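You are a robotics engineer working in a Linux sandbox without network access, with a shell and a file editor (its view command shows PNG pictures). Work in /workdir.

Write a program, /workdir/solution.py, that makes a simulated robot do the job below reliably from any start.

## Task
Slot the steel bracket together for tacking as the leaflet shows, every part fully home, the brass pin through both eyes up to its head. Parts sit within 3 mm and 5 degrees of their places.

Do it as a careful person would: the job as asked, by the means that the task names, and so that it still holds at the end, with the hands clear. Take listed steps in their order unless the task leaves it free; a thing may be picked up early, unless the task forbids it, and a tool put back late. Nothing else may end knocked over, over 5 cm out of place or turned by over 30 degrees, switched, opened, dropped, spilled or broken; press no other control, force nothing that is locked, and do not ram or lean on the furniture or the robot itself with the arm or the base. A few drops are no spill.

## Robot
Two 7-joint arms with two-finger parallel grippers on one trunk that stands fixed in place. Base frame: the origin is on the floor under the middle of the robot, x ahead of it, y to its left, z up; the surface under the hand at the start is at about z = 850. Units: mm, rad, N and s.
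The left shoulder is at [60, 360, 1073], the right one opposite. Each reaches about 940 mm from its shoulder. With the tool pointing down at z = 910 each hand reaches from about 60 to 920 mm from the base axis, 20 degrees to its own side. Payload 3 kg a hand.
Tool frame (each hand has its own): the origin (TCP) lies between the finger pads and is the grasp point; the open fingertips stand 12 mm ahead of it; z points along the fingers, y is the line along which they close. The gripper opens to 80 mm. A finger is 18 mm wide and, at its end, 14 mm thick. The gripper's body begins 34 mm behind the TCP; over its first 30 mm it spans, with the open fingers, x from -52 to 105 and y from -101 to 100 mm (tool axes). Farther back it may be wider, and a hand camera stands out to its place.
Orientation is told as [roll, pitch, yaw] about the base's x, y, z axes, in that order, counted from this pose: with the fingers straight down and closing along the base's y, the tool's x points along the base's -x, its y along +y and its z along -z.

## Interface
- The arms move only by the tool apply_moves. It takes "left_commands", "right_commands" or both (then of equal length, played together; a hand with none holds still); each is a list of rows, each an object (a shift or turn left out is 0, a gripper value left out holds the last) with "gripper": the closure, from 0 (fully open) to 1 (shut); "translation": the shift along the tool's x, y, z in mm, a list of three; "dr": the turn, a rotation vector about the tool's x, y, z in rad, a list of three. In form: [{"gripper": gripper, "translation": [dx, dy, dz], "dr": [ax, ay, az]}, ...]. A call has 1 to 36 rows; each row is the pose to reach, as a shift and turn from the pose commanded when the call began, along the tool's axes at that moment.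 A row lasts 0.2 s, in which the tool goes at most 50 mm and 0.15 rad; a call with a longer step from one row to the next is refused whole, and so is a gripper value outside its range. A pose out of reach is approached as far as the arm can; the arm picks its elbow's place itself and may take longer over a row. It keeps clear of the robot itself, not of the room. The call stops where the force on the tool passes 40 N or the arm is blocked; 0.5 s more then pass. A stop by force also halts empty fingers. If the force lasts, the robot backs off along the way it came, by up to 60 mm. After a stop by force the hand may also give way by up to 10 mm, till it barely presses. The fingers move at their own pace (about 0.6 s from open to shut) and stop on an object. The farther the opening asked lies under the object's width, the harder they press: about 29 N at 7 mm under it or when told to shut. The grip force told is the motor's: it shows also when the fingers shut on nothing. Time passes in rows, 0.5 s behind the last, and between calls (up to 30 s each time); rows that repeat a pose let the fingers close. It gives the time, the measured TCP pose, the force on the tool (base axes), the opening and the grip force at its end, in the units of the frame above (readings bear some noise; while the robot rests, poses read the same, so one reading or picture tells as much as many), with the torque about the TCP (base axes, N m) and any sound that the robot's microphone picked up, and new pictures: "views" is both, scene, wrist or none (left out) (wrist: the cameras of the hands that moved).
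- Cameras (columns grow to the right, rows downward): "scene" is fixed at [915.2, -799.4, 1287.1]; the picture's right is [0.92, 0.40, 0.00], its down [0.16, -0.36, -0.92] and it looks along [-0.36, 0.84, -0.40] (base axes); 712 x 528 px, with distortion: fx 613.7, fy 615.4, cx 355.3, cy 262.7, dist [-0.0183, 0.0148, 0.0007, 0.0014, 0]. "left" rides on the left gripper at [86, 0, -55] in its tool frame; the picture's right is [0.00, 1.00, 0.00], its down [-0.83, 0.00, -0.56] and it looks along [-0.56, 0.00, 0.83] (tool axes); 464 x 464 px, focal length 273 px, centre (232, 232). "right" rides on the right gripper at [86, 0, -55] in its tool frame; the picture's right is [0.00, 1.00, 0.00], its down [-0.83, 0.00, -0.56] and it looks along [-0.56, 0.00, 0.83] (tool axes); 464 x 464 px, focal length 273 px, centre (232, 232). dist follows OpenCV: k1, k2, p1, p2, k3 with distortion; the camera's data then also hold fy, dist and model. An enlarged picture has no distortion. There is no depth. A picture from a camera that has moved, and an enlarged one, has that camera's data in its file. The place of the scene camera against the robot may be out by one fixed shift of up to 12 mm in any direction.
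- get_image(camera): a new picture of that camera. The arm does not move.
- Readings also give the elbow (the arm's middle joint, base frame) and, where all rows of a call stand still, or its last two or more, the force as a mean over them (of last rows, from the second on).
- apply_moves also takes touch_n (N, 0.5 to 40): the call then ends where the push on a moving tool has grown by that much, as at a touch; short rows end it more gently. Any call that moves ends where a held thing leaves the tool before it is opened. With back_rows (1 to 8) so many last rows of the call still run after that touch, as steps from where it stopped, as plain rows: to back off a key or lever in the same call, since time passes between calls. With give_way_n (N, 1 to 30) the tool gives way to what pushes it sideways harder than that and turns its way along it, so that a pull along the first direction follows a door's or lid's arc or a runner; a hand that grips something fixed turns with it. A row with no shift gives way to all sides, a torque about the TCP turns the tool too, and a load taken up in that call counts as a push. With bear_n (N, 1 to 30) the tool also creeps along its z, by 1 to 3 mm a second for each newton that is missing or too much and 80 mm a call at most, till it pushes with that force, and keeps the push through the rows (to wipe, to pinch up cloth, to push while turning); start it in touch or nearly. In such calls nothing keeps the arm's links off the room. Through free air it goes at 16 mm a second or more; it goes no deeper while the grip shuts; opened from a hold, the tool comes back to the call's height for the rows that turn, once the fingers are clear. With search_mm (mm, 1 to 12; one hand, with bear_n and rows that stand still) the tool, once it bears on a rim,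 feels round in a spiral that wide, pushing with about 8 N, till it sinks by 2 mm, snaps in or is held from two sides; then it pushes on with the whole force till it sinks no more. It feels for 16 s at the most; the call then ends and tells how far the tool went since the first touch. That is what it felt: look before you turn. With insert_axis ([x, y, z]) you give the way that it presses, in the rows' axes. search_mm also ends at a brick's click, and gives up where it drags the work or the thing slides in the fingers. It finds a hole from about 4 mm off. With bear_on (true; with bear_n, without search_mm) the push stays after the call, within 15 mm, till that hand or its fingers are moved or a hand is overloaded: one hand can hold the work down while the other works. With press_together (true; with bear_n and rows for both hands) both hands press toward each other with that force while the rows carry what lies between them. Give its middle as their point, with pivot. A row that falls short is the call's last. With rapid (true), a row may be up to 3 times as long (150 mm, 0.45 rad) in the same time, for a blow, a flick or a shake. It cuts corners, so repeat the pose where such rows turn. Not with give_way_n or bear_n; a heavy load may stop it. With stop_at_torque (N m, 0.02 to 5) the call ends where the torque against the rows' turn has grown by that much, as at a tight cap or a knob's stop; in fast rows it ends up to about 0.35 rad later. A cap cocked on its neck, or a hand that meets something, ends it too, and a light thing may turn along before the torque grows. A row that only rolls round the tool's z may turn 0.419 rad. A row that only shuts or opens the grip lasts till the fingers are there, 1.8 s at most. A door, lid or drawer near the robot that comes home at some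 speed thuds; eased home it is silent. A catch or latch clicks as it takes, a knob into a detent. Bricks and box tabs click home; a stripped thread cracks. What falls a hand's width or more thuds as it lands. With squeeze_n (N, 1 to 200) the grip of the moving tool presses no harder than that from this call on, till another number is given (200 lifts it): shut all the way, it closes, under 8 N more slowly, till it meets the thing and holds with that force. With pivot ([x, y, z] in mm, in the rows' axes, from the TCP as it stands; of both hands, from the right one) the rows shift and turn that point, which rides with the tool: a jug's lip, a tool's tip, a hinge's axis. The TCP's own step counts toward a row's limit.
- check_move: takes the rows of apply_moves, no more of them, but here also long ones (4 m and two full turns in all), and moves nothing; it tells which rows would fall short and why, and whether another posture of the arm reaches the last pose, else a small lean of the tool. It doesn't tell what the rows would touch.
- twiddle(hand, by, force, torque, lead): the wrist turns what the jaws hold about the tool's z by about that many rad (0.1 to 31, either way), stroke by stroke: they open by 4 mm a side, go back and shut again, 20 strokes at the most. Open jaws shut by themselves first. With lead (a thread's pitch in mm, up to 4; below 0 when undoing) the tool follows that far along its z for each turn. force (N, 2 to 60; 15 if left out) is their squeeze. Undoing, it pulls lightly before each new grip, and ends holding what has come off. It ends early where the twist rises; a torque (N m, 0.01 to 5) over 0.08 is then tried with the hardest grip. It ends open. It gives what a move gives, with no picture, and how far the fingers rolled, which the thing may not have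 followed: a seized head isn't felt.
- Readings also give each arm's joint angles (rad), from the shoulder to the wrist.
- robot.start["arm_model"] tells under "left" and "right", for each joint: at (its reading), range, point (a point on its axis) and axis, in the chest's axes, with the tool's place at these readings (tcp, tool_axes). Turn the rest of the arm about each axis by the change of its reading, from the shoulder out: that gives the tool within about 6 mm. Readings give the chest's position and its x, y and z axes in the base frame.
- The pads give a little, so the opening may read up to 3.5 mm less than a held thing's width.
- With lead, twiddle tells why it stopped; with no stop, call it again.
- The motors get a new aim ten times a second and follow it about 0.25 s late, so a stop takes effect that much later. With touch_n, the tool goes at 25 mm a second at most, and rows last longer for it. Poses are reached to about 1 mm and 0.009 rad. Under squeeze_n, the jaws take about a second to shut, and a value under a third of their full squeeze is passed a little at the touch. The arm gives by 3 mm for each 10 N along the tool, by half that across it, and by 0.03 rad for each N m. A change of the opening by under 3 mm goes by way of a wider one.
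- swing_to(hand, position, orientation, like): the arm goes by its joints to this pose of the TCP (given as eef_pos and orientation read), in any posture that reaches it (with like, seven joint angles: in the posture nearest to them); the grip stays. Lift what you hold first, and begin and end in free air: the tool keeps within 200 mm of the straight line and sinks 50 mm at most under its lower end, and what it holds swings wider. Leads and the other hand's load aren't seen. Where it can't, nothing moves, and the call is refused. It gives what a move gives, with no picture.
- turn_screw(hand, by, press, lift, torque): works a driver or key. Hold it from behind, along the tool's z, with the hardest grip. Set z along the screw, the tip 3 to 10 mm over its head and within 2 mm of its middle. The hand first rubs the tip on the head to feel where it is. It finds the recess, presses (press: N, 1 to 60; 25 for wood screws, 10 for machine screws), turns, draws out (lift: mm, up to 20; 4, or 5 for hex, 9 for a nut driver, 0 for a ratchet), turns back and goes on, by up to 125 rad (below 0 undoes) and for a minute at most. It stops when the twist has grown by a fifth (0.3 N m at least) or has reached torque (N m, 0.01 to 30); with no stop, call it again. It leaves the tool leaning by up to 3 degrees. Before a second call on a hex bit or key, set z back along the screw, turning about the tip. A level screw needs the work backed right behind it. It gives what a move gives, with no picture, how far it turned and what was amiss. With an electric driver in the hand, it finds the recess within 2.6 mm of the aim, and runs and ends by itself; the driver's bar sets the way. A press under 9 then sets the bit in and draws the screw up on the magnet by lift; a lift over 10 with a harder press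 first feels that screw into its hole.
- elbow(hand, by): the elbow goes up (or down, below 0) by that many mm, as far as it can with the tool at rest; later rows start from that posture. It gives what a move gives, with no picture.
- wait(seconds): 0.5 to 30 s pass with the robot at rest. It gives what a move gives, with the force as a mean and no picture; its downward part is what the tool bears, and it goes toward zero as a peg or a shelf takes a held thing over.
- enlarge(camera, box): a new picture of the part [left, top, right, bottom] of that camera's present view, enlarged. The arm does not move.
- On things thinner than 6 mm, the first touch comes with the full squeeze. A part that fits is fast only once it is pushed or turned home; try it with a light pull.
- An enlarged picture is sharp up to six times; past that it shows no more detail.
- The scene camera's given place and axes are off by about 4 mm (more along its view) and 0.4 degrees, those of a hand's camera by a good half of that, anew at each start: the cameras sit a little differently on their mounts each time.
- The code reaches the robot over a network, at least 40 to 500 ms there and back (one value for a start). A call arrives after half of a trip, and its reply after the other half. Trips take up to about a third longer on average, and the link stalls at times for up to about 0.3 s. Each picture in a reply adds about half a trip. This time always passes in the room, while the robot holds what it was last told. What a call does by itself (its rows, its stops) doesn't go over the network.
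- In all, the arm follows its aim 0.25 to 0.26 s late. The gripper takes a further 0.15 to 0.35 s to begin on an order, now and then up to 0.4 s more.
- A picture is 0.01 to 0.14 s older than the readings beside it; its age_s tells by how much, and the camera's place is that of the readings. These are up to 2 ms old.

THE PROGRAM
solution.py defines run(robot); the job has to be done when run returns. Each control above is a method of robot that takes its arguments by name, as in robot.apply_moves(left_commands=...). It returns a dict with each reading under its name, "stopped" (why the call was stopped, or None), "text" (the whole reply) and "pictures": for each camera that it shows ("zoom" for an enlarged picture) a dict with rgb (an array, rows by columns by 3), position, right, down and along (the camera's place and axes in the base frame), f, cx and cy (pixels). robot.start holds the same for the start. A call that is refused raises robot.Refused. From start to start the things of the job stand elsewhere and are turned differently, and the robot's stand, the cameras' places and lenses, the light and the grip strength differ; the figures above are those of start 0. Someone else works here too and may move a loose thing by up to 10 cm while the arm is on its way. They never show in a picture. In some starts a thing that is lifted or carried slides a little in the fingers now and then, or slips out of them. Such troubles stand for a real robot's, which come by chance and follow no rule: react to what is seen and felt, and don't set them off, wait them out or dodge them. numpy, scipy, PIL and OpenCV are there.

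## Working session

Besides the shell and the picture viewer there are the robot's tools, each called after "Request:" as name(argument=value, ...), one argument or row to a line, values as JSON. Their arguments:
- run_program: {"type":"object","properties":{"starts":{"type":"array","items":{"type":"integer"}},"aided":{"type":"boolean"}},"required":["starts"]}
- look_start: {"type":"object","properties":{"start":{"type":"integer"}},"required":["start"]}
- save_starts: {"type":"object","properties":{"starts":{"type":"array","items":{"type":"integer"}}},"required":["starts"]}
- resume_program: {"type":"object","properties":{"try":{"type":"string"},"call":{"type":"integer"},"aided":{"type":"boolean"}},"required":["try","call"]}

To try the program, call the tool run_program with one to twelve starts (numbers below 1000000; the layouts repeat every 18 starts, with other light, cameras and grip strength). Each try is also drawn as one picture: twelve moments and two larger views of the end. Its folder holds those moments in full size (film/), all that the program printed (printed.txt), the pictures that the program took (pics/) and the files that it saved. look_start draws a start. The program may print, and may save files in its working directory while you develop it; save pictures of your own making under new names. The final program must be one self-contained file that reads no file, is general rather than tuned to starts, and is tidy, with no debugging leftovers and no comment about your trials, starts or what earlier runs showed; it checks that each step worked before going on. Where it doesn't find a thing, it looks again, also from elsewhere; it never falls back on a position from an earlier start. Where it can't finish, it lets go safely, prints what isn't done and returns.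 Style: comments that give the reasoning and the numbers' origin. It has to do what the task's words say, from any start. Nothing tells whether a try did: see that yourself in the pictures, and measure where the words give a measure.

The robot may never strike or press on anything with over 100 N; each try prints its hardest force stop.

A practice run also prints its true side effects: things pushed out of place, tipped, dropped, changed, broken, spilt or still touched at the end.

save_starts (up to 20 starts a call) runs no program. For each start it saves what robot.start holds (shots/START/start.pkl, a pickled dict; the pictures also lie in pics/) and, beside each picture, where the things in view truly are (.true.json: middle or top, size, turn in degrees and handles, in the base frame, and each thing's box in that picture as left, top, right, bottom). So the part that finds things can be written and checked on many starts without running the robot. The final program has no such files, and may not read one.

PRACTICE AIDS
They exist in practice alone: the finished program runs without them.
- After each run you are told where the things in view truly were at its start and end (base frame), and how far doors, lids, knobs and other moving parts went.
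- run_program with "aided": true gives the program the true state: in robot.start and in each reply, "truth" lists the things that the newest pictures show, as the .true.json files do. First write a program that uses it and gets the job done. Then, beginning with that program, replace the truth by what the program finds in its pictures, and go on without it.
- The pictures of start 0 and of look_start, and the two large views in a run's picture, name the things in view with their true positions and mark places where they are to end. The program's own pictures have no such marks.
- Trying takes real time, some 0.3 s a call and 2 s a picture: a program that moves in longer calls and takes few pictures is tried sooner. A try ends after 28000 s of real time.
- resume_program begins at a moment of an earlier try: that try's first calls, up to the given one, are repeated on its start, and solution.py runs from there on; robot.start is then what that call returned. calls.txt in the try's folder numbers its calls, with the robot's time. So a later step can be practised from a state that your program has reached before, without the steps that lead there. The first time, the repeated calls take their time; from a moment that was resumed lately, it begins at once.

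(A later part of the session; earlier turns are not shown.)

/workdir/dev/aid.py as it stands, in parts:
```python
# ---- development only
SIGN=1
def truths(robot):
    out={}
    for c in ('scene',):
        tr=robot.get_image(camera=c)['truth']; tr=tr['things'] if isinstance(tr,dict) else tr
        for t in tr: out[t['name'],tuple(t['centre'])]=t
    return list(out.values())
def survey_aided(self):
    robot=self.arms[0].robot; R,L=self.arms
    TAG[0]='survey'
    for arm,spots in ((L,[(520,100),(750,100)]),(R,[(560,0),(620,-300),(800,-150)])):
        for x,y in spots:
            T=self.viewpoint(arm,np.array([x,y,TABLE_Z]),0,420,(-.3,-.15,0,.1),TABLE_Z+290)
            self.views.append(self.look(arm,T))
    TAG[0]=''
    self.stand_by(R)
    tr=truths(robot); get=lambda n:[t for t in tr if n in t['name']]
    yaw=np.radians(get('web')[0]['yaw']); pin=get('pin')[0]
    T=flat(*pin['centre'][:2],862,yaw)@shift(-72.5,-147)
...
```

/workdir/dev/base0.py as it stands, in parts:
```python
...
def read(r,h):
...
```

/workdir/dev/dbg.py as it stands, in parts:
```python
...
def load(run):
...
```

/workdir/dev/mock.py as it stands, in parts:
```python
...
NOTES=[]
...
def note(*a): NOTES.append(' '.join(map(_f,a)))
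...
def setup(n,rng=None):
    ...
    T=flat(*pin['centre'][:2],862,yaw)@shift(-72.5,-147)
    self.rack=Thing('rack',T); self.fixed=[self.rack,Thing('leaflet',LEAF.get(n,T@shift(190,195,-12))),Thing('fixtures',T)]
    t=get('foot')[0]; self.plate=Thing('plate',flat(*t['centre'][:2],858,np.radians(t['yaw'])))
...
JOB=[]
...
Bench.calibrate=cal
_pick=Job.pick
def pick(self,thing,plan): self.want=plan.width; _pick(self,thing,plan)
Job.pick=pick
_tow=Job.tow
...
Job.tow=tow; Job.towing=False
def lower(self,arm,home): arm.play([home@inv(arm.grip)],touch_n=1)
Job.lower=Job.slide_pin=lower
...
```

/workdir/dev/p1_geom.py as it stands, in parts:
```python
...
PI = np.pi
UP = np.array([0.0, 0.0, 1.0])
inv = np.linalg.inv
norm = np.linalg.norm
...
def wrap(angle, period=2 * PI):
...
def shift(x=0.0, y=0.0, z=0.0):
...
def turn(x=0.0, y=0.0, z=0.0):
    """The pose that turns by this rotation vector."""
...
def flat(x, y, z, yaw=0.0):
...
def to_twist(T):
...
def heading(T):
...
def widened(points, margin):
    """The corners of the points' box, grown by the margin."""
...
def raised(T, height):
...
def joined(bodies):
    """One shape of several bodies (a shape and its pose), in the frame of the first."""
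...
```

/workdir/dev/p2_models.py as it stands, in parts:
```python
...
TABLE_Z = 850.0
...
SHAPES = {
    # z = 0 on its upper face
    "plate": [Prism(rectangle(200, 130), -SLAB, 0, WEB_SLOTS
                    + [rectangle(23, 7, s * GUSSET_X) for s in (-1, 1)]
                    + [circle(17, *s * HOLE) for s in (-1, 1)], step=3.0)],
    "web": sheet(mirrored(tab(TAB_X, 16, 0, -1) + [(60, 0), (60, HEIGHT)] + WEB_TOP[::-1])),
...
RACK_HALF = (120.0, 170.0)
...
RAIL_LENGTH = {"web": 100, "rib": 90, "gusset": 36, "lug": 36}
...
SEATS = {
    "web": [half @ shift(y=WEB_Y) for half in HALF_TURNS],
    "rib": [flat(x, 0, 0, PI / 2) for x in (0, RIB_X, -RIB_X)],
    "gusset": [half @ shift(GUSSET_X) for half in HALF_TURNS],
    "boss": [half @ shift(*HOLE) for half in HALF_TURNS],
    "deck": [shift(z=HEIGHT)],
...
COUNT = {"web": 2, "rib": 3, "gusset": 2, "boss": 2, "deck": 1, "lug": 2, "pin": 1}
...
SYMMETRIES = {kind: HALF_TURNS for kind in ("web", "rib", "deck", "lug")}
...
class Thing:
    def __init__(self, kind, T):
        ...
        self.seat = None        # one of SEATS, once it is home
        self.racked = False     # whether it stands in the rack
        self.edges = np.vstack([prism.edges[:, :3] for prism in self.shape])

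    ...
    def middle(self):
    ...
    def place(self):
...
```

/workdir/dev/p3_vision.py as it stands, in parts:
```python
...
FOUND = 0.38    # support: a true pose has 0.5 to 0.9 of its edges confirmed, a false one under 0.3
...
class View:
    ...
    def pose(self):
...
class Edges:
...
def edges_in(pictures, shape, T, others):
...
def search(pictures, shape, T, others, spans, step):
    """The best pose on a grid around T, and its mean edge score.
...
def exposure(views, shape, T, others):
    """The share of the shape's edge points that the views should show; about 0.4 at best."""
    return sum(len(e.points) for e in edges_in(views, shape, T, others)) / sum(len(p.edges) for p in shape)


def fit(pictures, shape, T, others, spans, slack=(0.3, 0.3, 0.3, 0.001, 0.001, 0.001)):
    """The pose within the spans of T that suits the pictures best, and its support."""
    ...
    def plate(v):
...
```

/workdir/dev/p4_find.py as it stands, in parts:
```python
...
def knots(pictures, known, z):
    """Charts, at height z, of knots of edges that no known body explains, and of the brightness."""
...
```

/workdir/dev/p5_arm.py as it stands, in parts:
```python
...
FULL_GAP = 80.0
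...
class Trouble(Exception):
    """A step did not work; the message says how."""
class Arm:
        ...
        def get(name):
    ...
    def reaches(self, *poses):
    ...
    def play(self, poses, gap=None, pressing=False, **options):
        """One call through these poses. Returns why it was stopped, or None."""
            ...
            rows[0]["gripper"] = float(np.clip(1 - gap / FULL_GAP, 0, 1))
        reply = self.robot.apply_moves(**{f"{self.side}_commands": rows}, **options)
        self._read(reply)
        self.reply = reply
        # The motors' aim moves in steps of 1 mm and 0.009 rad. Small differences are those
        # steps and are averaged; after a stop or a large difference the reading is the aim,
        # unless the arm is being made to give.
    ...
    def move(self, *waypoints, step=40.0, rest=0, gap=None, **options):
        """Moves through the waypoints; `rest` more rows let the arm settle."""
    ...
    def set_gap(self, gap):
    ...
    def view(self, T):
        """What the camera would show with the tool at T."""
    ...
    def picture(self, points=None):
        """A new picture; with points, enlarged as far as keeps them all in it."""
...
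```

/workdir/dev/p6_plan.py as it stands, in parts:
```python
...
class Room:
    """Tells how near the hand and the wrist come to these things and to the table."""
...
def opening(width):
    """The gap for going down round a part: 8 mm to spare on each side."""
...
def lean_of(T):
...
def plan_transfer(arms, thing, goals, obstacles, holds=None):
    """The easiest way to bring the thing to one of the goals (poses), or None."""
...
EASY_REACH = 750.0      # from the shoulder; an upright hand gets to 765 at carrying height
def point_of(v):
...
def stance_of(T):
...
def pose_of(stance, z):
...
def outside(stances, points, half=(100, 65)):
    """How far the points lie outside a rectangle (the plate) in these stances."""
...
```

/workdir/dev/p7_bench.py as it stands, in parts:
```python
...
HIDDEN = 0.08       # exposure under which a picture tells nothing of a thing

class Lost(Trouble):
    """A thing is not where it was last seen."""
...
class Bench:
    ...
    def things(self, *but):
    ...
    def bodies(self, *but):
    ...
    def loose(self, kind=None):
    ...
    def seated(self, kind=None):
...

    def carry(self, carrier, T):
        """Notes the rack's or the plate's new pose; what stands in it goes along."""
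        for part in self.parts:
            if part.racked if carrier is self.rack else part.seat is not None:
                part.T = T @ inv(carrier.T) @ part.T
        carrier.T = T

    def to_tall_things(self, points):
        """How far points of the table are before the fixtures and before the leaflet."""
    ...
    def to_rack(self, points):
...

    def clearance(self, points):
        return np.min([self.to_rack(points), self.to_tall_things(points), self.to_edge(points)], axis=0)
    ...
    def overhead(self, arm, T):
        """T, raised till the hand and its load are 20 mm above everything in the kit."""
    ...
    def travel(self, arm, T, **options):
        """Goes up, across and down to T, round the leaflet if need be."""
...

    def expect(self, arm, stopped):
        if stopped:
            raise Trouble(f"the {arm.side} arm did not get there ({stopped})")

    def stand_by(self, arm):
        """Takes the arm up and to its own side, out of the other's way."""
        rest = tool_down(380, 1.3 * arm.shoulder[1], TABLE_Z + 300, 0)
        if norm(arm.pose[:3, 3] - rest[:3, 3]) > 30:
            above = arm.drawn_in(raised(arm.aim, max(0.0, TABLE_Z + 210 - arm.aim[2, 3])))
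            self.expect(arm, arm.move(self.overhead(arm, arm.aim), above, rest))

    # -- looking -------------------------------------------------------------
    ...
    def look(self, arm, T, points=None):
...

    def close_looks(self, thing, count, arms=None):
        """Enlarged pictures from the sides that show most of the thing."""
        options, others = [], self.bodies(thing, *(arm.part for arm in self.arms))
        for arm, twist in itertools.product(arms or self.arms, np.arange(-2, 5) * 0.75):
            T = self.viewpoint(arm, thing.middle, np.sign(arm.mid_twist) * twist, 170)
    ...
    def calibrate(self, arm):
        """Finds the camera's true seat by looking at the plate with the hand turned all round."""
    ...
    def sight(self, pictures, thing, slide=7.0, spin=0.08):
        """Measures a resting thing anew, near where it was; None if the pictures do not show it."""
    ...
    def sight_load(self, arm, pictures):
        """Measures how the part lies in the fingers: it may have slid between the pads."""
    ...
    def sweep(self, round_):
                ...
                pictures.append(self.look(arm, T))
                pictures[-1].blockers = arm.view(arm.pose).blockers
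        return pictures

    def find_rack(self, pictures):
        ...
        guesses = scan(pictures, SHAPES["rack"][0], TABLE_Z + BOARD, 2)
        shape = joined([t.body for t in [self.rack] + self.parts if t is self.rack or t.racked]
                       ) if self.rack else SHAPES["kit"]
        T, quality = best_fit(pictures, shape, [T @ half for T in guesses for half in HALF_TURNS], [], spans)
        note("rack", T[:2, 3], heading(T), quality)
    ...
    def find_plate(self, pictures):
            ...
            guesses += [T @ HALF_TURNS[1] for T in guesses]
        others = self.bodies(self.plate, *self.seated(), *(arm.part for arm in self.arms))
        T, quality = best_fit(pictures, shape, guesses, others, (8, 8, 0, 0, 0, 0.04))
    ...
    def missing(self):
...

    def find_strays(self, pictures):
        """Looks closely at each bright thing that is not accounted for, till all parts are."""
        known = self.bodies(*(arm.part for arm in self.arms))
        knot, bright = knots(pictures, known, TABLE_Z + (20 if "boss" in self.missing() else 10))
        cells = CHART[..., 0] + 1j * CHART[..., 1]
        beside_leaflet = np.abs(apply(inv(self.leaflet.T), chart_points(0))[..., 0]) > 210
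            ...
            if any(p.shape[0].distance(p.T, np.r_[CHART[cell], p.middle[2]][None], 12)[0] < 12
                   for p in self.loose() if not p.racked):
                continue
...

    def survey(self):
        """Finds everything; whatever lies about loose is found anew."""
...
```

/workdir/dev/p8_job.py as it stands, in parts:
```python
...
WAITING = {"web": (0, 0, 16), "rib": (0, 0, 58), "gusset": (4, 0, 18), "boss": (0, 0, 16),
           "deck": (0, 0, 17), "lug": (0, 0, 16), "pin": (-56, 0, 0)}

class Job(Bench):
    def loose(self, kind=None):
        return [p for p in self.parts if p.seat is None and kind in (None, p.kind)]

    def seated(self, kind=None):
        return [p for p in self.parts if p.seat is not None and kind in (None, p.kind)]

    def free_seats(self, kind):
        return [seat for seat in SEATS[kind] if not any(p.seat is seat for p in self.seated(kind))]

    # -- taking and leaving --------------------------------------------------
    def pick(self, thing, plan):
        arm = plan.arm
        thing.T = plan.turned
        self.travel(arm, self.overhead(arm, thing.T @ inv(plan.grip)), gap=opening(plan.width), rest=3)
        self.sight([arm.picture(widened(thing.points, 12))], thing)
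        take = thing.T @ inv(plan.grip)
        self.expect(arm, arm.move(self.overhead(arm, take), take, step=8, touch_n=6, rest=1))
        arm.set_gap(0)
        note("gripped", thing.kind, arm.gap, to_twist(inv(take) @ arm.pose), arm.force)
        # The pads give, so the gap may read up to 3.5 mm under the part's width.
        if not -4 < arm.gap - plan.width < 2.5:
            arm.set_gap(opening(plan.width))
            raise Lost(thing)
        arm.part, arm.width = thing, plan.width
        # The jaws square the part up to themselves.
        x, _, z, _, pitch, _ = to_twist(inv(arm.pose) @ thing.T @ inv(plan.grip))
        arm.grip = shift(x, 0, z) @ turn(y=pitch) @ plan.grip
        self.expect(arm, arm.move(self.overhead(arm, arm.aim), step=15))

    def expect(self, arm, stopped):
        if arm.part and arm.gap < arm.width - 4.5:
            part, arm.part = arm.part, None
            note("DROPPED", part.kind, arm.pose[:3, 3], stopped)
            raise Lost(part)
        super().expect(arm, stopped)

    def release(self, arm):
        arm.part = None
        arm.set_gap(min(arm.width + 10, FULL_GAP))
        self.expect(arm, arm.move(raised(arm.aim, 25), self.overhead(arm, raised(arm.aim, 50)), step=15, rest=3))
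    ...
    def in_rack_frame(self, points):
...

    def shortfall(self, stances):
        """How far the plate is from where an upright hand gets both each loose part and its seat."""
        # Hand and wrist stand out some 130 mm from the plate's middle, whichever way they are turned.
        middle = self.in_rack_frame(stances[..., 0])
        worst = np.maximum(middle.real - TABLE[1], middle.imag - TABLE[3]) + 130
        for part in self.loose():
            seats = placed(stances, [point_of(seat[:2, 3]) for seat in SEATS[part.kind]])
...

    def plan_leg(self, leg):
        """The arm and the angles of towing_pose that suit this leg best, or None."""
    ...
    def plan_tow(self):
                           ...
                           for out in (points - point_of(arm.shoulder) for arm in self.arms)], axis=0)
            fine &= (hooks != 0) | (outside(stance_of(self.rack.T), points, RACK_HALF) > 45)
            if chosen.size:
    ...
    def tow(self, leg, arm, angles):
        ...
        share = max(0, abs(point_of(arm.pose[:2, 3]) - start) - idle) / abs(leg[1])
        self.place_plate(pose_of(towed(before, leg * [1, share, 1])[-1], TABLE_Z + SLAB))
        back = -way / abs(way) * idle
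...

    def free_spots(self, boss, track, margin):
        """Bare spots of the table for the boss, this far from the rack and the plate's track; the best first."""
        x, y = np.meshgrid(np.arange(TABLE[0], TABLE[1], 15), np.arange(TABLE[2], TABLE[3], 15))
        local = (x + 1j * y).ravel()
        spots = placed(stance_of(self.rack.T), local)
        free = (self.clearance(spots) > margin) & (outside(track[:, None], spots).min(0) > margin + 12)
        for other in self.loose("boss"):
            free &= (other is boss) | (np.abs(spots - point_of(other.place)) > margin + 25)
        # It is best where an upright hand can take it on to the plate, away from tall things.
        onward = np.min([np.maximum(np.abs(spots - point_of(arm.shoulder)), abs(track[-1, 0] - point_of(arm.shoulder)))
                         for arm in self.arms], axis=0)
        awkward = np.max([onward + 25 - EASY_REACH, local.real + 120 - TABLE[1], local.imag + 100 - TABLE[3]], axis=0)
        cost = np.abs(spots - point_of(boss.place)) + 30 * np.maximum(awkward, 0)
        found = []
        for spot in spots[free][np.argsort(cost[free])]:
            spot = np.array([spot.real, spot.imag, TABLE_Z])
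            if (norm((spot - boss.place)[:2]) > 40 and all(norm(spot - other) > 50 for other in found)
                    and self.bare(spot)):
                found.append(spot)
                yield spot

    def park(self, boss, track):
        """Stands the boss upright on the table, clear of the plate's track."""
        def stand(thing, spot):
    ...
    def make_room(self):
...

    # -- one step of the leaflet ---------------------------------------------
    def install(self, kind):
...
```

```bash
cd /workdir/dev; python3 - <<'E'
s=open('p3_vision.py').read()
s=s.replace('''    """The share of the shape's edge points that the views should show; about 0.4 at best."""
    return sum(len(e.points) for e in edges_in(views, shape, T, others)) / sum(len(p.edges) for p in shape)
''','''    """The share of the shape's edge points that the views should show, about 0.4 at best; 600 count as all."""
    return sum(len(e.points) for e in edges_in(views, shape, T, others)) / min(600, sum(len(p.edges) for p in shape))
''')
open('p3_vision.py','w').write(s)
s=open('p2_models.py').read()
s=s.replace("        self.racked = False     # whether it stands in the rack\n","        self.origin = T         # where it was last taken from\n")
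open('p2_models.py','w').write(s)
s=open('p5_arm.py').read()
s=s.replace('''        reply = self.robot.apply_moves(**{f"{self.side}_commands": rows}, **options)
''','''        try:
            reply = self.robot.apply_moves(**{f"{self.side}_commands": rows}, **options)
        except self.robot.Refused as refusal:
            return f"refused: {refusal}"
''')
open('p5_arm.py','w').write(s)

s=open('p7_bench.py').read()
s=s.replace('''    def carry(self, carrier, T):
        """Notes the rack's or the plate's new pose; what stands in it goes along."""
        for part in self.parts:
            if part.racked if carrier is self.rack else part.seat is not None:
                part.T = T @ inv(carrier.T) @ part.T
        carrier.T = T
''','''    def free_seats(self, kind):
        return [seat for seat in SEATS[kind] if not any(p.seat is seat for p in self.seated(kind))]

    def riders(self, carrier):
        """The parts that go along with the plate or with the rack."""
        if carrier is self.plate:
            return self.seated()
        return [p for p in self.loose() if self.to_rack(point_of(p.middle)) < 0
                and all(p is not arm.part for arm in self.arms)]

    def carry(self, carrier, T):
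        for part in self.riders(carrier):
            part.T = T @ inv(carrier.T) @ part.T
        carrier.T = T
''')
s=s.replace('''        shape = joined([t.body for t in [self.rack] + self.parts if t is self.rack or t.racked]
                       ) if self.rack else SHAPES["kit"]
''','''        shape = joined([t.body for t in [self.rack] + self.riders(self.rack)]) if self.rack else SHAPES["kit"]
''')
s=s.replace('''        for part in self.parts:
            part.racked = True
''','')
s=s.replace("others = self.bodies(self.plate, *self.seated(), *(arm.part for arm in self.arms))","others = self.bodies(self.plate, *self.seated())")
s=s.replace("known = self.bodies(*(arm.part for arm in self.arms))\n        knot, bright = knots(pictures, known, ","knot, bright = knots(pictures, self.bodies(), ")
s=s.replace("options, others = [], self.bodies(thing, *(arm.part for arm in self.arms))","options, others = [], self.bodies(thing)")
s=s.replace("def close_looks(self, thing, count, arms=None):","def close_looks(self, thing, count):").replace("itertools.product(arms or self.arms, np.arange(-2, 5)","itertools.product(self.arms, np.arange(-2, 5)")
s=s.replace('''                   for p in self.loose() if not p.racked):''','''                   for p in self.loose()):''')
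s=s.replace("                pictures[-1].blockers = arm.view(arm.pose).blockers\n","")
s=s.replace('''    def find_strays(self, pictures):
        """Looks closely at each bright thing that is not accounted for, till all parts are."""
''','''    def find_strays(self, pictures):
        """Looks closely at each bright thing that is not accounted for, till all parts are."""
        if not self.missing():
            return
''')
a=s.index('    def survey(self)')
s=s[:a]+'''    def examine(self, part):
        """Looks for the part near its pose from two sides, and notes whether it is in a seat or is missing."""
        pictures, others = self.close_looks(part, 2), self.bodies(part)
        spans = (18, 2, 2, 0, 0, 0) if part.kind == "pin" and part.place[2] > TABLE_Z + 60 else (9, 9, 9, 0, 0, 0)
        T = search(pictures, part.shape, part.T, others, spans, 1.5)[0]
        part.T, quality = fit(pictures, part.shape, T, others, (2, 2, 2, 0.06, 0.06, 0.06), (1, 1, 1, 0.05, 0.05, 0.05))
        part.seat = None
        note("examined", part.kind, part.T[:3, 3], part.T[:3, 2], quality)
        if quality < FOUND:
            return self.parts.remove(part)
        for seat in self.free_seats(part.kind):
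            if in_place(part, self.plate.T @ seat):
                part.seat = seat

    def survey(self, doubtful=()):
        """Finds the rack and the plate, looks again at the doubtful parts, and finds those that are missing."""
        for round_ in range(3):
            pictures = self.sweep(round_)
            try:
                self.find_rack(pictures)
                before = self.plate and self.plate.T
                self.find_plate(pictures)
                self.calibrate(self.arms[0])
                self.sight([p for p in pictures if p.mount is self.arms[0].mount], self.rack, 8, 0.03)
                self.clutter = knots(pictures, self.bodies(), TABLE_Z)[0]
                if before is not None and norm(before - self.plate.T) > 15:
                    # A boss may have gone along with the plate, or have been pushed by it.
                    self.parts = [p for p in self.parts if p not in self.loose("boss")]
                for part in doubtful:
                    if part in self.parts:
                        self.examine(part)
                return self.find_strays(pictures)
            except Trouble as trouble:
                note("survey:", trouble)
                if round_ == 2:
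                    raise


'''
s=s.replace('''class Lost(Trouble):''','''def in_place(part, home):
    """Whether the part sits at this pose, by a little less than the task's 3 mm and 5 degrees."""
    errors = [to_twist(inv(home @ symmetry) @ part.T) for symmetry in SYMMETRIES[part.kind]]
    counted = {"boss": [3, 4], "pin": [4, 5]}.get(part.kind, [3, 4, 5])
    return any(norm(e[:3]) < 2.6 and norm(e[counted]) < 0.075 for e in errors)


class Lost(Trouble):''')
s=s.replace('''    def expect(self, arm, stopped):
        if stopped:
''','''    def expect(self, arm, stopped):
        """Checks after a move that the hand got there and still has its load."""
        if arm.part and arm.gap < arm.width - 4.5:
            part, arm.part = arm.part, None
            note("DROPPED", part.kind, arm.pose[:3, 3], stopped)
            # It may have dropped straight back, or into its seat.
            part.T = min([part.origin] + [self.plate.T @ seat for seat in self.free_seats(part.kind)],
                         key=lambda T: norm(T[:2, 3] - part.place[:2]))
            raise Lost(part)
        if stopped:
''')
open('p7_bench.py','w').write(s)

s=open('p8_job.py').read()
a=s.index('class Job(Bench):'); b=s.index('    def shortfall')
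s=s[:a]+'''class Job(Bench):
    # -- taking and leaving --------------------------------------------------
    def grasp(self, thing, plan):
        arm = plan.arm
        self.calibrate(arm)
        thing.T = plan.turned
        self.travel(arm, self.overhead(arm, thing.T @ inv(plan.grip)), gap=opening(plan.width), rest=3)
        self.sight([arm.picture(widened(thing.points, 12))], thing)
        take = thing.T @ inv(plan.grip)
        if arm.move(self.overhead(arm, take), take, step=8, touch_n=6, rest=1):
            note("touched on the way down", to_twist(inv(take) @ arm.pose), arm.force)
            raise Lost(thing)
        arm.set_gap(0)
        note("gripped", thing.kind, arm.gap, to_twist(inv(take) @ arm.pose), arm.force)
        # The pads give, so the gap may read up to 3.5 mm under the part's width.
        if not -4 < arm.gap - plan.width < 2.5:
            arm.set_gap(opening(plan.width))
            raise Lost(thing)
        arm.part, arm.width, thing.origin = thing, plan.width, thing.T
        # The jaws square the part up to themselves.
        x, _, z, _, pitch, _ = to_twist(inv(arm.pose) @ thing.T @ inv(plan.grip))
        arm.grip = shift(x, 0, z) @ turn(y=pitch) @ plan.grip

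    def pick(self, thing, plan):
        self.grasp(thing, plan)
        self.expect(plan.arm, plan.arm.move(self.overhead(plan.arm, plan.arm.aim), step=15))

    def release(self, arm):
        arm.part = None
        arm.set_gap(min(arm.width + 10, FULL_GAP))
        self.expect(arm, arm.move(raised(arm.aim, 25), self.overhead(arm, raised(arm.aim, 50)), step=15, rest=3))

    def set_down(self, arm, goal, resting):
        """Lowers the load to the goal till it touches; it will then lie as `resting`."""
        part = arm.part
        self.travel(arm, raised(goal, 20) @ inv(arm.grip), rest=3)
        self.sight_load(arm, [arm.picture(widened(part.points, 15))])
        if part.kind in RAIL_LENGTH and goal[2, 2] > 0.8:     # it has to find the gap between its rails
            self.lower(arm, goal, 0, 22)
        else:
            put = goal @ inv(arm.grip)
            arm.move(raised(put, 10), raised(put, -9), step=2.5, touch_n=3)
            self.expect(arm, None)
        note("set down", part.kind, to_twist(inv(goal) @ part.T))
        self.release(arm)
        part.T = resting
        self.sight([arm.picture(widened(part.points, 15))], part, 10, 0.15)

    # -- putting in ----------------------------------------------------------
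    def home(self, kind, seat, pictures):
        """The seat's pose as these pictures show it. Lugs and pin follow the deck, which has play."""
        T = self.sight(pictures, self.plate)
        if kind in ("lug", "pin"):
            deck = self.seated("deck")[0]
            seen = self.sight(pictures, deck, 2.5 if T is not None else 7, 0.02)
            if T is None or seen is not None:
                yaw = heading(self.plate.T) + wrap(heading(deck.T) - heading(self.plate.T), PI)
                T = flat(*deck.place, yaw) @ inv(deck.seat)
        return (self.plate.T if T is None else T) @ seat

    def measure(self, arm, seat):
        """The seat and the load in pictures from one pose, so that the camera's errors cancel."""
        pictures = [arm.picture(), arm.picture(widened(arm.part.points, 10))]
        self.sight_load(arm, pictures[1:])
        return self.home(arm.part.kind, seat, pictures[:1])

    def approach(self, arm, seat):
        """Goes above the seat, by way of a look past the load if that hides the plate from there."""
        def above():
            return self.overhead(arm, self.plate.T @ seat @ shift(*WAITING[arm.part.kind]) @ inv(arm.grip))

        def shown(T):
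            return exposure([arm.view(T)], *self.plate.body, self.bodies(self.plate, arm.part))
        if shown(above()) < 2.5 * HIDDEN:
            room = Room(self.things(arm.part))
            poses = [self.overhead(arm, raised(above() @ shift(x, y), 20)) for x in (0, -50) for y in (-80, 80)]
            poses = [T for T in poses if arm.reaches(T) and room(arm, T, arm.gap) > 15]
            if poses:
                self.sight([self.look(arm, max(poses, key=shown))], self.plate)
        self.travel(arm, above(), rest=3)

    def insert(self, arm, seat, turned):
        """Brings the load home in the seat, turned as given (both in the plate's frame), and lets go."""
        part = arm.part
        out, _, height = WAITING[part.kind]
        self.approach(arm, turned)
        home = self.measure(arm, turned)
        for _ in range(2):
            T = home @ shift(out, 0, height) @ inv(arm.grip)
            self.expect(arm, arm.move(raised(T, max(0.0, arm.aim[2, 3] - T[2, 3])), T, step=8, touch_n=6, rest=3))
            home = self.measure(arm, turned)
            if self.slide_pin(arm, home) if part.kind == "pin" else self.lower(arm, home, out, height):
                return self.leave(arm, seat, home)
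            back = home[:3, :3] @ [out, 0, height] - (part.place - home[:3, 3])
            self.expect(arm, arm.move(shift(*back * ((1, 1, 0) if part.kind == "pin" else UP)) @ arm.aim, step=8))
        raise Trouble(f"the {part.kind} does not go home")

    def lower(self, arm, home, out, height):
        """Lowers the load into its slots, feeling round if it meets their rim. True if it is down."""
        def tool(x, z):
            return home @ shift(x, 0, z) @ inv(arm.grip)

        def left():
            self.expect(arm, None)
            return arm.part.place[2] - home[2, 3]
        stopped = arm.move(tool(out, height - 4), tool(out / 10, height - 6), tool(0, -9), step=2.5, touch_n=7)
        note("touch", left(), to_twist(inv(home) @ arm.part.T), arm.force, bool(stopped))
        if left() > 2.5:
            arm.play([arm.aim] * 2, bear_n=14, search_mm=3, insert_axis=(-arm.aim[2, :3]).tolist())
            note("search", to_twist(inv(home) @ arm.part.T), arm.force, str(arm.reply["stopped"])[25:90])
        # On the rim it would stand 6 mm or more too high.
        return left() < 3.5

    def slide_pin(self, arm, home):
        """Slides the pin along its axis, less hard than would push the bracket away. True if it is in."""
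        stopped = arm.move(home @ inv(arm.grip), step=2.5, touch_n=6, rest=2)
        self.expect(arm, None)
        note("pin", to_twist(inv(home) @ arm.part.T), arm.force, bool(stopped))
        return norm(arm.part.place - home[:3, 3]) < 3

    def leave(self, arm, seat, home):
        """Lets go of a part that feels home, and checks by eye that it is."""
        part = arm.part
        dragged = (part.place - home[:3, 3]) * [1, 1, 0]
        if norm(dragged) > 3:   # the feeling round has taken the plate along
            self.carry(self.plate, shift(*dragged) @ self.plate.T)
        turned = min((seat @ symmetry for symmetry in SYMMETRIES[part.kind]),
                     key=lambda T: norm(inv(self.plate.T @ T)[:3, :3] @ part.T[:3, :3] - np.eye(3)))
        part.T, arm.part = self.plate.T @ turned, None
        try:
            self.release(arm)
            pictures = [arm.picture()]
            part.T = home = self.home(part.kind, turned, pictures)
        except Lost:
            raise Lost(part)
        if self.sight([arm.picture(widened(part.points, 10))], part, 4, 0.03) is None:
            self.sight(self.close_looks(part, 1), part, 4, 0.03)
        note("seated", part.kind, to_twist(inv(home) @ part.T))
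        if not in_place(part, home):
            raise Lost(part)
        part.seat = seat
        if part.kind != "deck":
            part.T = home

    # -- making room ---------------------------------------------------------
'''+s[b:]
s=s.replace('''        middle = self.in_rack_frame(stances[..., 0])
        worst = np.maximum(middle.real - TABLE[1], middle.imag - TABLE[3]) + 130
''','''        worst = 130 - self.to_tall_things(stances[..., 0])
''')
a=s.index('    def clearance'); b=s.index('    def plan_leg')
s=s[:a]+s[b:]
s=s.replace("(outside(stance_of(self.rack.T), points, RACK_HALF) > 45)","(self.to_rack(points) > 45)")
s=s.replace("self.place_plate(pose_of(","self.carry(self.plate, pose_of(")
a=s.index('    def free_spots'); b=s.index('    def park')
s=s[:a]+'''    def free_spots(self, boss, track, margin):
        """Spots of the table for the boss, this far from other things and the plate's track; the best first."""
        spots = CHART[::5, ::5, 0] + 1j * CHART[::5, ::5, 1]
        free = (self.clearance(spots) > margin) & (outside(track[:, None, None], spots).min(0) > margin + 12)
        for other in self.loose():
            free &= np.abs(spots - point_of(other.middle)) > (40 if other is boss else margin + 25)
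        # It is best where an upright hand can take it on to the plate, and not on one of the table's holes.
        onward = np.min([np.maximum(np.abs(spots - point_of(arm.shoulder)), abs(track[-1, 0] - point_of(arm.shoulder)))
                         for arm in self.arms], axis=0)
        awkward = np.maximum(onward + 25 - EASY_REACH, 115 - self.to_tall_things(spots))
        clutter = np.where(self.clutter > 0, self.clutter, 0.03)
        clutter = cv2.dilate(clutter, np.ones((15, 15)))[::5, ::5]
        cost = np.abs(spots - point_of(boss.place)) + 30 * np.maximum(awkward, 0) + 3000 * clutter
        found = []
        for spot in spots[free][np.argsort(cost[free])]:
            if all(abs(spot - other) > 50 for other in found):
                found.append(spot)
                yield np.array([spot.real, spot.imag, TABLE_Z])

'''+s[b:]
a=s.index('    # -- one step of the leaflet')
s=s[:a]+'''    # -- the leaflet, step by step -------------------------------------------
    def install(self, kind):
        self.make_room()
        seats = [(seat, seat @ symmetry) for seat in self.free_seats(kind) for symmetry in SYMMETRIES[kind]]
        goals = [self.plate.T @ turned for _, turned in seats]
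        plans = [(plan_transfer(self.arms, part, goals, self.things(part)), part) for part in self.loose(kind)]
        plans = [p for p in plans if p[0]]
        if not plans:
            part = self.loose(kind)[0]
            if kind == "pin":
                return self.relay_pin(part, goals)
            if kind == "boss":
                return self.park(part, stance_of(self.plate.T)[None])
            raise Trouble(f"no hand can bring a {kind} to its seat")
        plan, part = min(plans, key=lambda p: p[0].cost)
        note("PLAN", kind, plan.arm.side, plan.cost, lean_of(plan.goal @ inv(plan.grip)))
        self.pick(part, plan)
        self.insert(plan.arm, *next(s for s, goal in zip(seats, goals) if goal is plan.goal))

    def recover(self, trouble):
        """Empties the hands, then finds out how things stand."""
        for arm in self.arms:
            if arm.part:
                self.set_down(arm, arm.part.origin, arm.part.origin)
        self.survey([trouble.thing] if isinstance(trouble, Lost) else [])

    def to_do(self):
        return [kind for kind, count in COUNT.items() for _ in range(count - len(self.seated(kind)))]

    def assemble(self):
        setbacks, trouble = 0, Trouble("nothing is known yet")
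        while trouble or self.to_do():
            try:
                if trouble:
                    self.recover(trouble)
                    trouble = None
                else:
                    self.install(self.to_do()[0])
            except Trouble as new:
                note("SETBACK", new)
                setbacks, trouble = setbacks + 1, new
                if setbacks > SETBACKS:
                    raise
        for arm in self.arms:
            self.stand_by(arm)


SETBACKS = 4
'''
open('p8_job.py','w').write(s)
open('aid.py','w').write('''# ---- development only
_sweep=Job.sweep
def sweep(self,r):
    TAG[0]='survey'; p=_sweep(self,r); TAG[0]=''; return p
Job.sweep=sweep
def run(robot):
    import traceback,time
    t0=time.time(); job=Job(Proxy(robot)); JOB[:]=[job]
    try: job.assemble()
    except Exception as e:
        note('FAILED',traceback.format_exc()[-700:]); print('FAILED',len(job.seated()),repr(e))
    else: print('done')
    try:
        tr=robot.get_image(camera='scene').get('truth'); tr=tr['things'] if isinstance(tr,dict) else tr
        if tr: print('tilts',[(t['name'].split()[-1],t['tilt']) for t in tr if 0<t.get('tilt',0)<89])
    except Exception as e: print(e)
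    print([n for n in NOTES if 'SETBACK' in n or 'DROPPED' in n or 'survey:' in n])
    save_log(); print('real',round(time.time()-t0),'cpu',round(time.process_time()))
''')
s=open('mock.py').read()
s=s.replace("self.rack=Thing('rack',T); self.fixed=[self.rack,Thing('leaflet',LEAF.get(n,T@shift(190,195,-12))),Thing('fixtures',T)]","self.rack=Thing('rack',T); self.leaflet=Thing('leaflet',T@LEAF.get(n,shift(190,190,-12))); self.fixtures=Thing('fixtures',T); self.clutter=np.zeros(CHART.shape[:2])")
s=s.replace("def lower(self,arm,home): arm.play([home@inv(arm.grip)],touch_n=1)","def lower(self,arm,home,*a): arm.play([home@inv(arm.grip)],touch_n=1); return True")
s=s.replace("_pick=Job.pick\ndef pick(self,thing,plan): self.want=plan.width; _pick(self,thing,plan)\nJob.pick=pick","_pick=Job.grasp\ndef pick(self,thing,plan): self.want=plan.width; _pick(self,thing,plan)\nJob.grasp=pick")
open('mock.py','w').write(s)
E
export OMP_NUM_THREADS=1 OPENBLAS_NUM_THREADS=1; (timeout 400 python3 mock.py "[5,10,13]" > /tmp/m0.txt 2>&1 & timeout 400 python3 mock.py "[9,17,15]" > /tmp/m1.txt 2>&1; wait); tail -n 8 /tmp/m0.txt /tmp/m1.txt | cut -c1-170
```

```text
==> /tmp/m0.txt <==
5 13 tows 3 parks 1 left 3 maxcost 21 plate [ 488. -214.] 385s room 99 reach 0 cpu 34 
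10 13 tows 1 parks 1 left 0 maxcost 22 plate [ 704. -215.] 343s room 99 reach 0 cpu 43 
13 13 tows 5 parks 2 left 8 maxcost 17 plate [ 466. -198.] 468s room 99 reach 0 cpu 50 

==> /tmp/m1.txt <==
9 13 tows 2 parks 3 left 0 maxcost 18 plate [ 667. -252.] 404s room 99 reach 0 cpu 39 
17 8 tows 5 parks 0 left 0 maxcost 4 plate [ 695. -258.] 246s room 99 reach 0 cpu 154 Trouble('there is no way to move a boss aside')
15 13 tows 2 parks 1 left 0 maxcost 22 plate [ 660. -224.] 358s room 99 reach 0 cpu 35 
```

```bash
cd /workdir/dev; ls -la; wc -l p*.py rec.py aid.py mock.py; cat mk.sh all.sh aid.py
```

```text
total 32012
drwxr-xr-x 2 agent agent     4096 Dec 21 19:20 .
drwxr-xr-x 8 agent agent     4096 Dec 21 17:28 ..
-rw-r--r-- 1 agent agent     1607 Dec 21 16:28 a1.py
-rw-r--r-- 1 agent agent      839 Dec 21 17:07 a10.py
-rw-r--r-- 1 agent agent     1032 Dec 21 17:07 a11.py
-rw-r--r-- 1 agent agent      702 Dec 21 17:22 a12.py
-rw-r--r-- 1 agent agent     1586 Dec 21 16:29 a2.py
-rw-r--r-- 1 agent agent     1253 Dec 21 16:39 a3.py
-rw-r--r-- 1 agent agent     1487 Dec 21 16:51 a4.py
-rw-r--r-- 1 agent agent      752 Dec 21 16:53 a5.py
-rw-r--r-- 1 agent agent     1462 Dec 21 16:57 a6.py
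-rw-r--r-- 1 agent agent      892 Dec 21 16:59 a7.py
-rw-r--r-- 1 agent agent      618 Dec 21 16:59 a8.py
-rw-r--r-- 1 agent agent      928 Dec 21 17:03 a9.py
-rw-r--r-- 1 agent agent      824 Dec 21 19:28 aid.py
-rw-r--r-- 1 agent agent      260 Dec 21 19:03 all.sh
-rw-r--r-- 1 agent agent      497 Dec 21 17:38 b1.py
-rw-r--r-- 1 agent agent      568 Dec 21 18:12 b10.py
-rw-r--r-- 1 agent agent      508 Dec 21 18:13 b11.py
-rw-r--r-- 1 agent agent      878 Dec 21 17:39 b2.py
-rw-r--r-- 1 agent agent      861 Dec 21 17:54 b3.py
-rw-r--r-- 1 agent agent     1105 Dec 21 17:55 b4.py
-rw-r--r-- 1 agent agent     1152 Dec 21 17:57 b5.py
-rw-r--r-- 1 agent agent      790 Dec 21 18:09 b6.py
-rw-r--r-- 1 agent agent      961 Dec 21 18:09 b7.py
-rw-r--r-- 1 agent agent      775 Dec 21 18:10 b8.py
-rw-r--r-- 1 agent agent      608 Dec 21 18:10 b9.py
-rw-r--r-- 1 agent agent     2235 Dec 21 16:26 base0.py
-rw-r--r-- 1 agent agent     1703 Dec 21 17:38 dbg.py
-rw-r--r-- 1 agent agent     1274 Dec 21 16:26 e1.py
-rw-r--r-- 1 agent agent     1864 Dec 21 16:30 e2.py
-rw-r--r-- 1 agent agent     1076 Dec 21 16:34 e3.py
-rw-r--r-- 1 agent agent     2577 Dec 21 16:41 e4.py
-rw-r--r-- 1 agent agent     1602 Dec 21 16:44 e5.py
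-rw-r--r-- 1 agent agent     1545 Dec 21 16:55 e6.py
-rw-r--r-- 1 agent agent     3735 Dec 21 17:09 e7.py
-rw-r--r-- 1 agent agent     2645 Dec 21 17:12 e8.py
-rw-r--r-- 1 agent agent     1486 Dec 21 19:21 f1.py
-rw-r--r-- 1 agent agent     1345 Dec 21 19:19 f2.py
-rw-r--r-- 1 agent agent     1088 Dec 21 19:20 f3.py
-rw-r--r-- 1 agent agent     2311 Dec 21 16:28 fit0.py
-rw-r--r-- 1 agent agent     1904 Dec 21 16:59 fit6.pkl
-rw-r--r-- 1 agent agent     4962 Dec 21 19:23 found.pkl
-rw-r--r-- 1 agent agent      396 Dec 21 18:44 m2.py
-rw-r--r-- 1 agent agent      861 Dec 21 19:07 m3.py
-rw-r--r-- 1 agent agent      201 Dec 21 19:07 m4.py
-rw-r--r-- 1 agent agent      278 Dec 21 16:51 m6.pkl
-rw-r--r-- 1 agent agent      100 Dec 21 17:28 mk.sh
-rw-r--r-- 1 agent agent     4107 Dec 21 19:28 mock.py
-rw-r--r-- 1 agent agent      833 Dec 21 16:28 mont.py
-rw-r--r-- 1 agent agent     7204 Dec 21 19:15 p1_geom.py
-rw-r--r-- 1 agent agent     6475 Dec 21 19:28 p2_models.py
-rw-r--r-- 1 agent agent    11958 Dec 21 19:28 p3_vision.py
-rw-r--r-- 1 agent agent     6139 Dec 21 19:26 p4_find.py
-rw-r--r-- 1 agent agent    10341 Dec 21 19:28 p5_arm.py
-rw-r--r-- 1 agent agent     9399 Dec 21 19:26 p6_plan.py
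-rw-r--r-- 1 agent agent    18041 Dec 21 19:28 p7_bench.py
-rw-r--r-- 1 agent agent    21362 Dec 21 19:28 p8_job.py
-rw-r--r-- 1 agent agent     1908 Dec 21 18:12 rec.py
-rw-r--r-- 1 agent agent 32452003 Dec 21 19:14 surv.pkl
-rw-r--r-- 1 agent agent      551 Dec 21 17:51 x1.py
  195 p1_geom.py
  129 p2_models.py
  239 p3_vision.py
  119 p4_find.py
  220 p5_arm.py
  192 p6_plan.py
  339 p7_bench.py
  379 p8_job.py
   34 rec.py
   18 aid.py
   76 mock.py
 1940 total
cd /workdir/dev; cat p[0-9]_*.py rec.py "$@" > ../solution.py; python3 -m py_compile ../solution.py
export OMP_NUM_THREADS=1 OPENBLAS_NUM_THREADS=1; cd /workdir/dev
(timeout 560 python3 mock.py "range(0,18,2)" > /tmp/m0.txt 2>&1 &  timeout 560 python3 mock.py "range(1,18,2)" > /tmp/m1.txt 2>&1; wait); sort -n /tmp/m0.txt /tmp/m1.txt | cut -c1-200 | head -40
# ---- development only
_sweep=Job.sweep
def sweep(self,r):
    TAG[0]='survey'; p=_sweep(self,r); TAG[0]=''; return p
Job.sweep=sweep
def run(robot):
    import traceback,time
    t0=time.time(); job=Job(Proxy(robot)); JOB[:]=[job]
    try: job.assemble()
    except Exception as e:
        note('FAILED',traceback.format_exc()[-700:]); print('FAILED',len(job.seated()),repr(e))
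    else: print('done')
    try:
        tr=robot.get_image(camera='scene').get('truth'); tr=tr['things'] if isinstance(tr,dict) else tr
        if tr: print('tilts',[(t['name'].split()[-1],t['tilt']) for t in tr if 0<t.get('tilt',0)<89])
    except Exception as e: print(e)
    print([n for n in NOTES if 'SETBACK' in n or 'DROPPED' in n or 'survey:' in n])
    save_log(); print('real',round(time.time()-t0),'cpu',round(time.process_time()))
```

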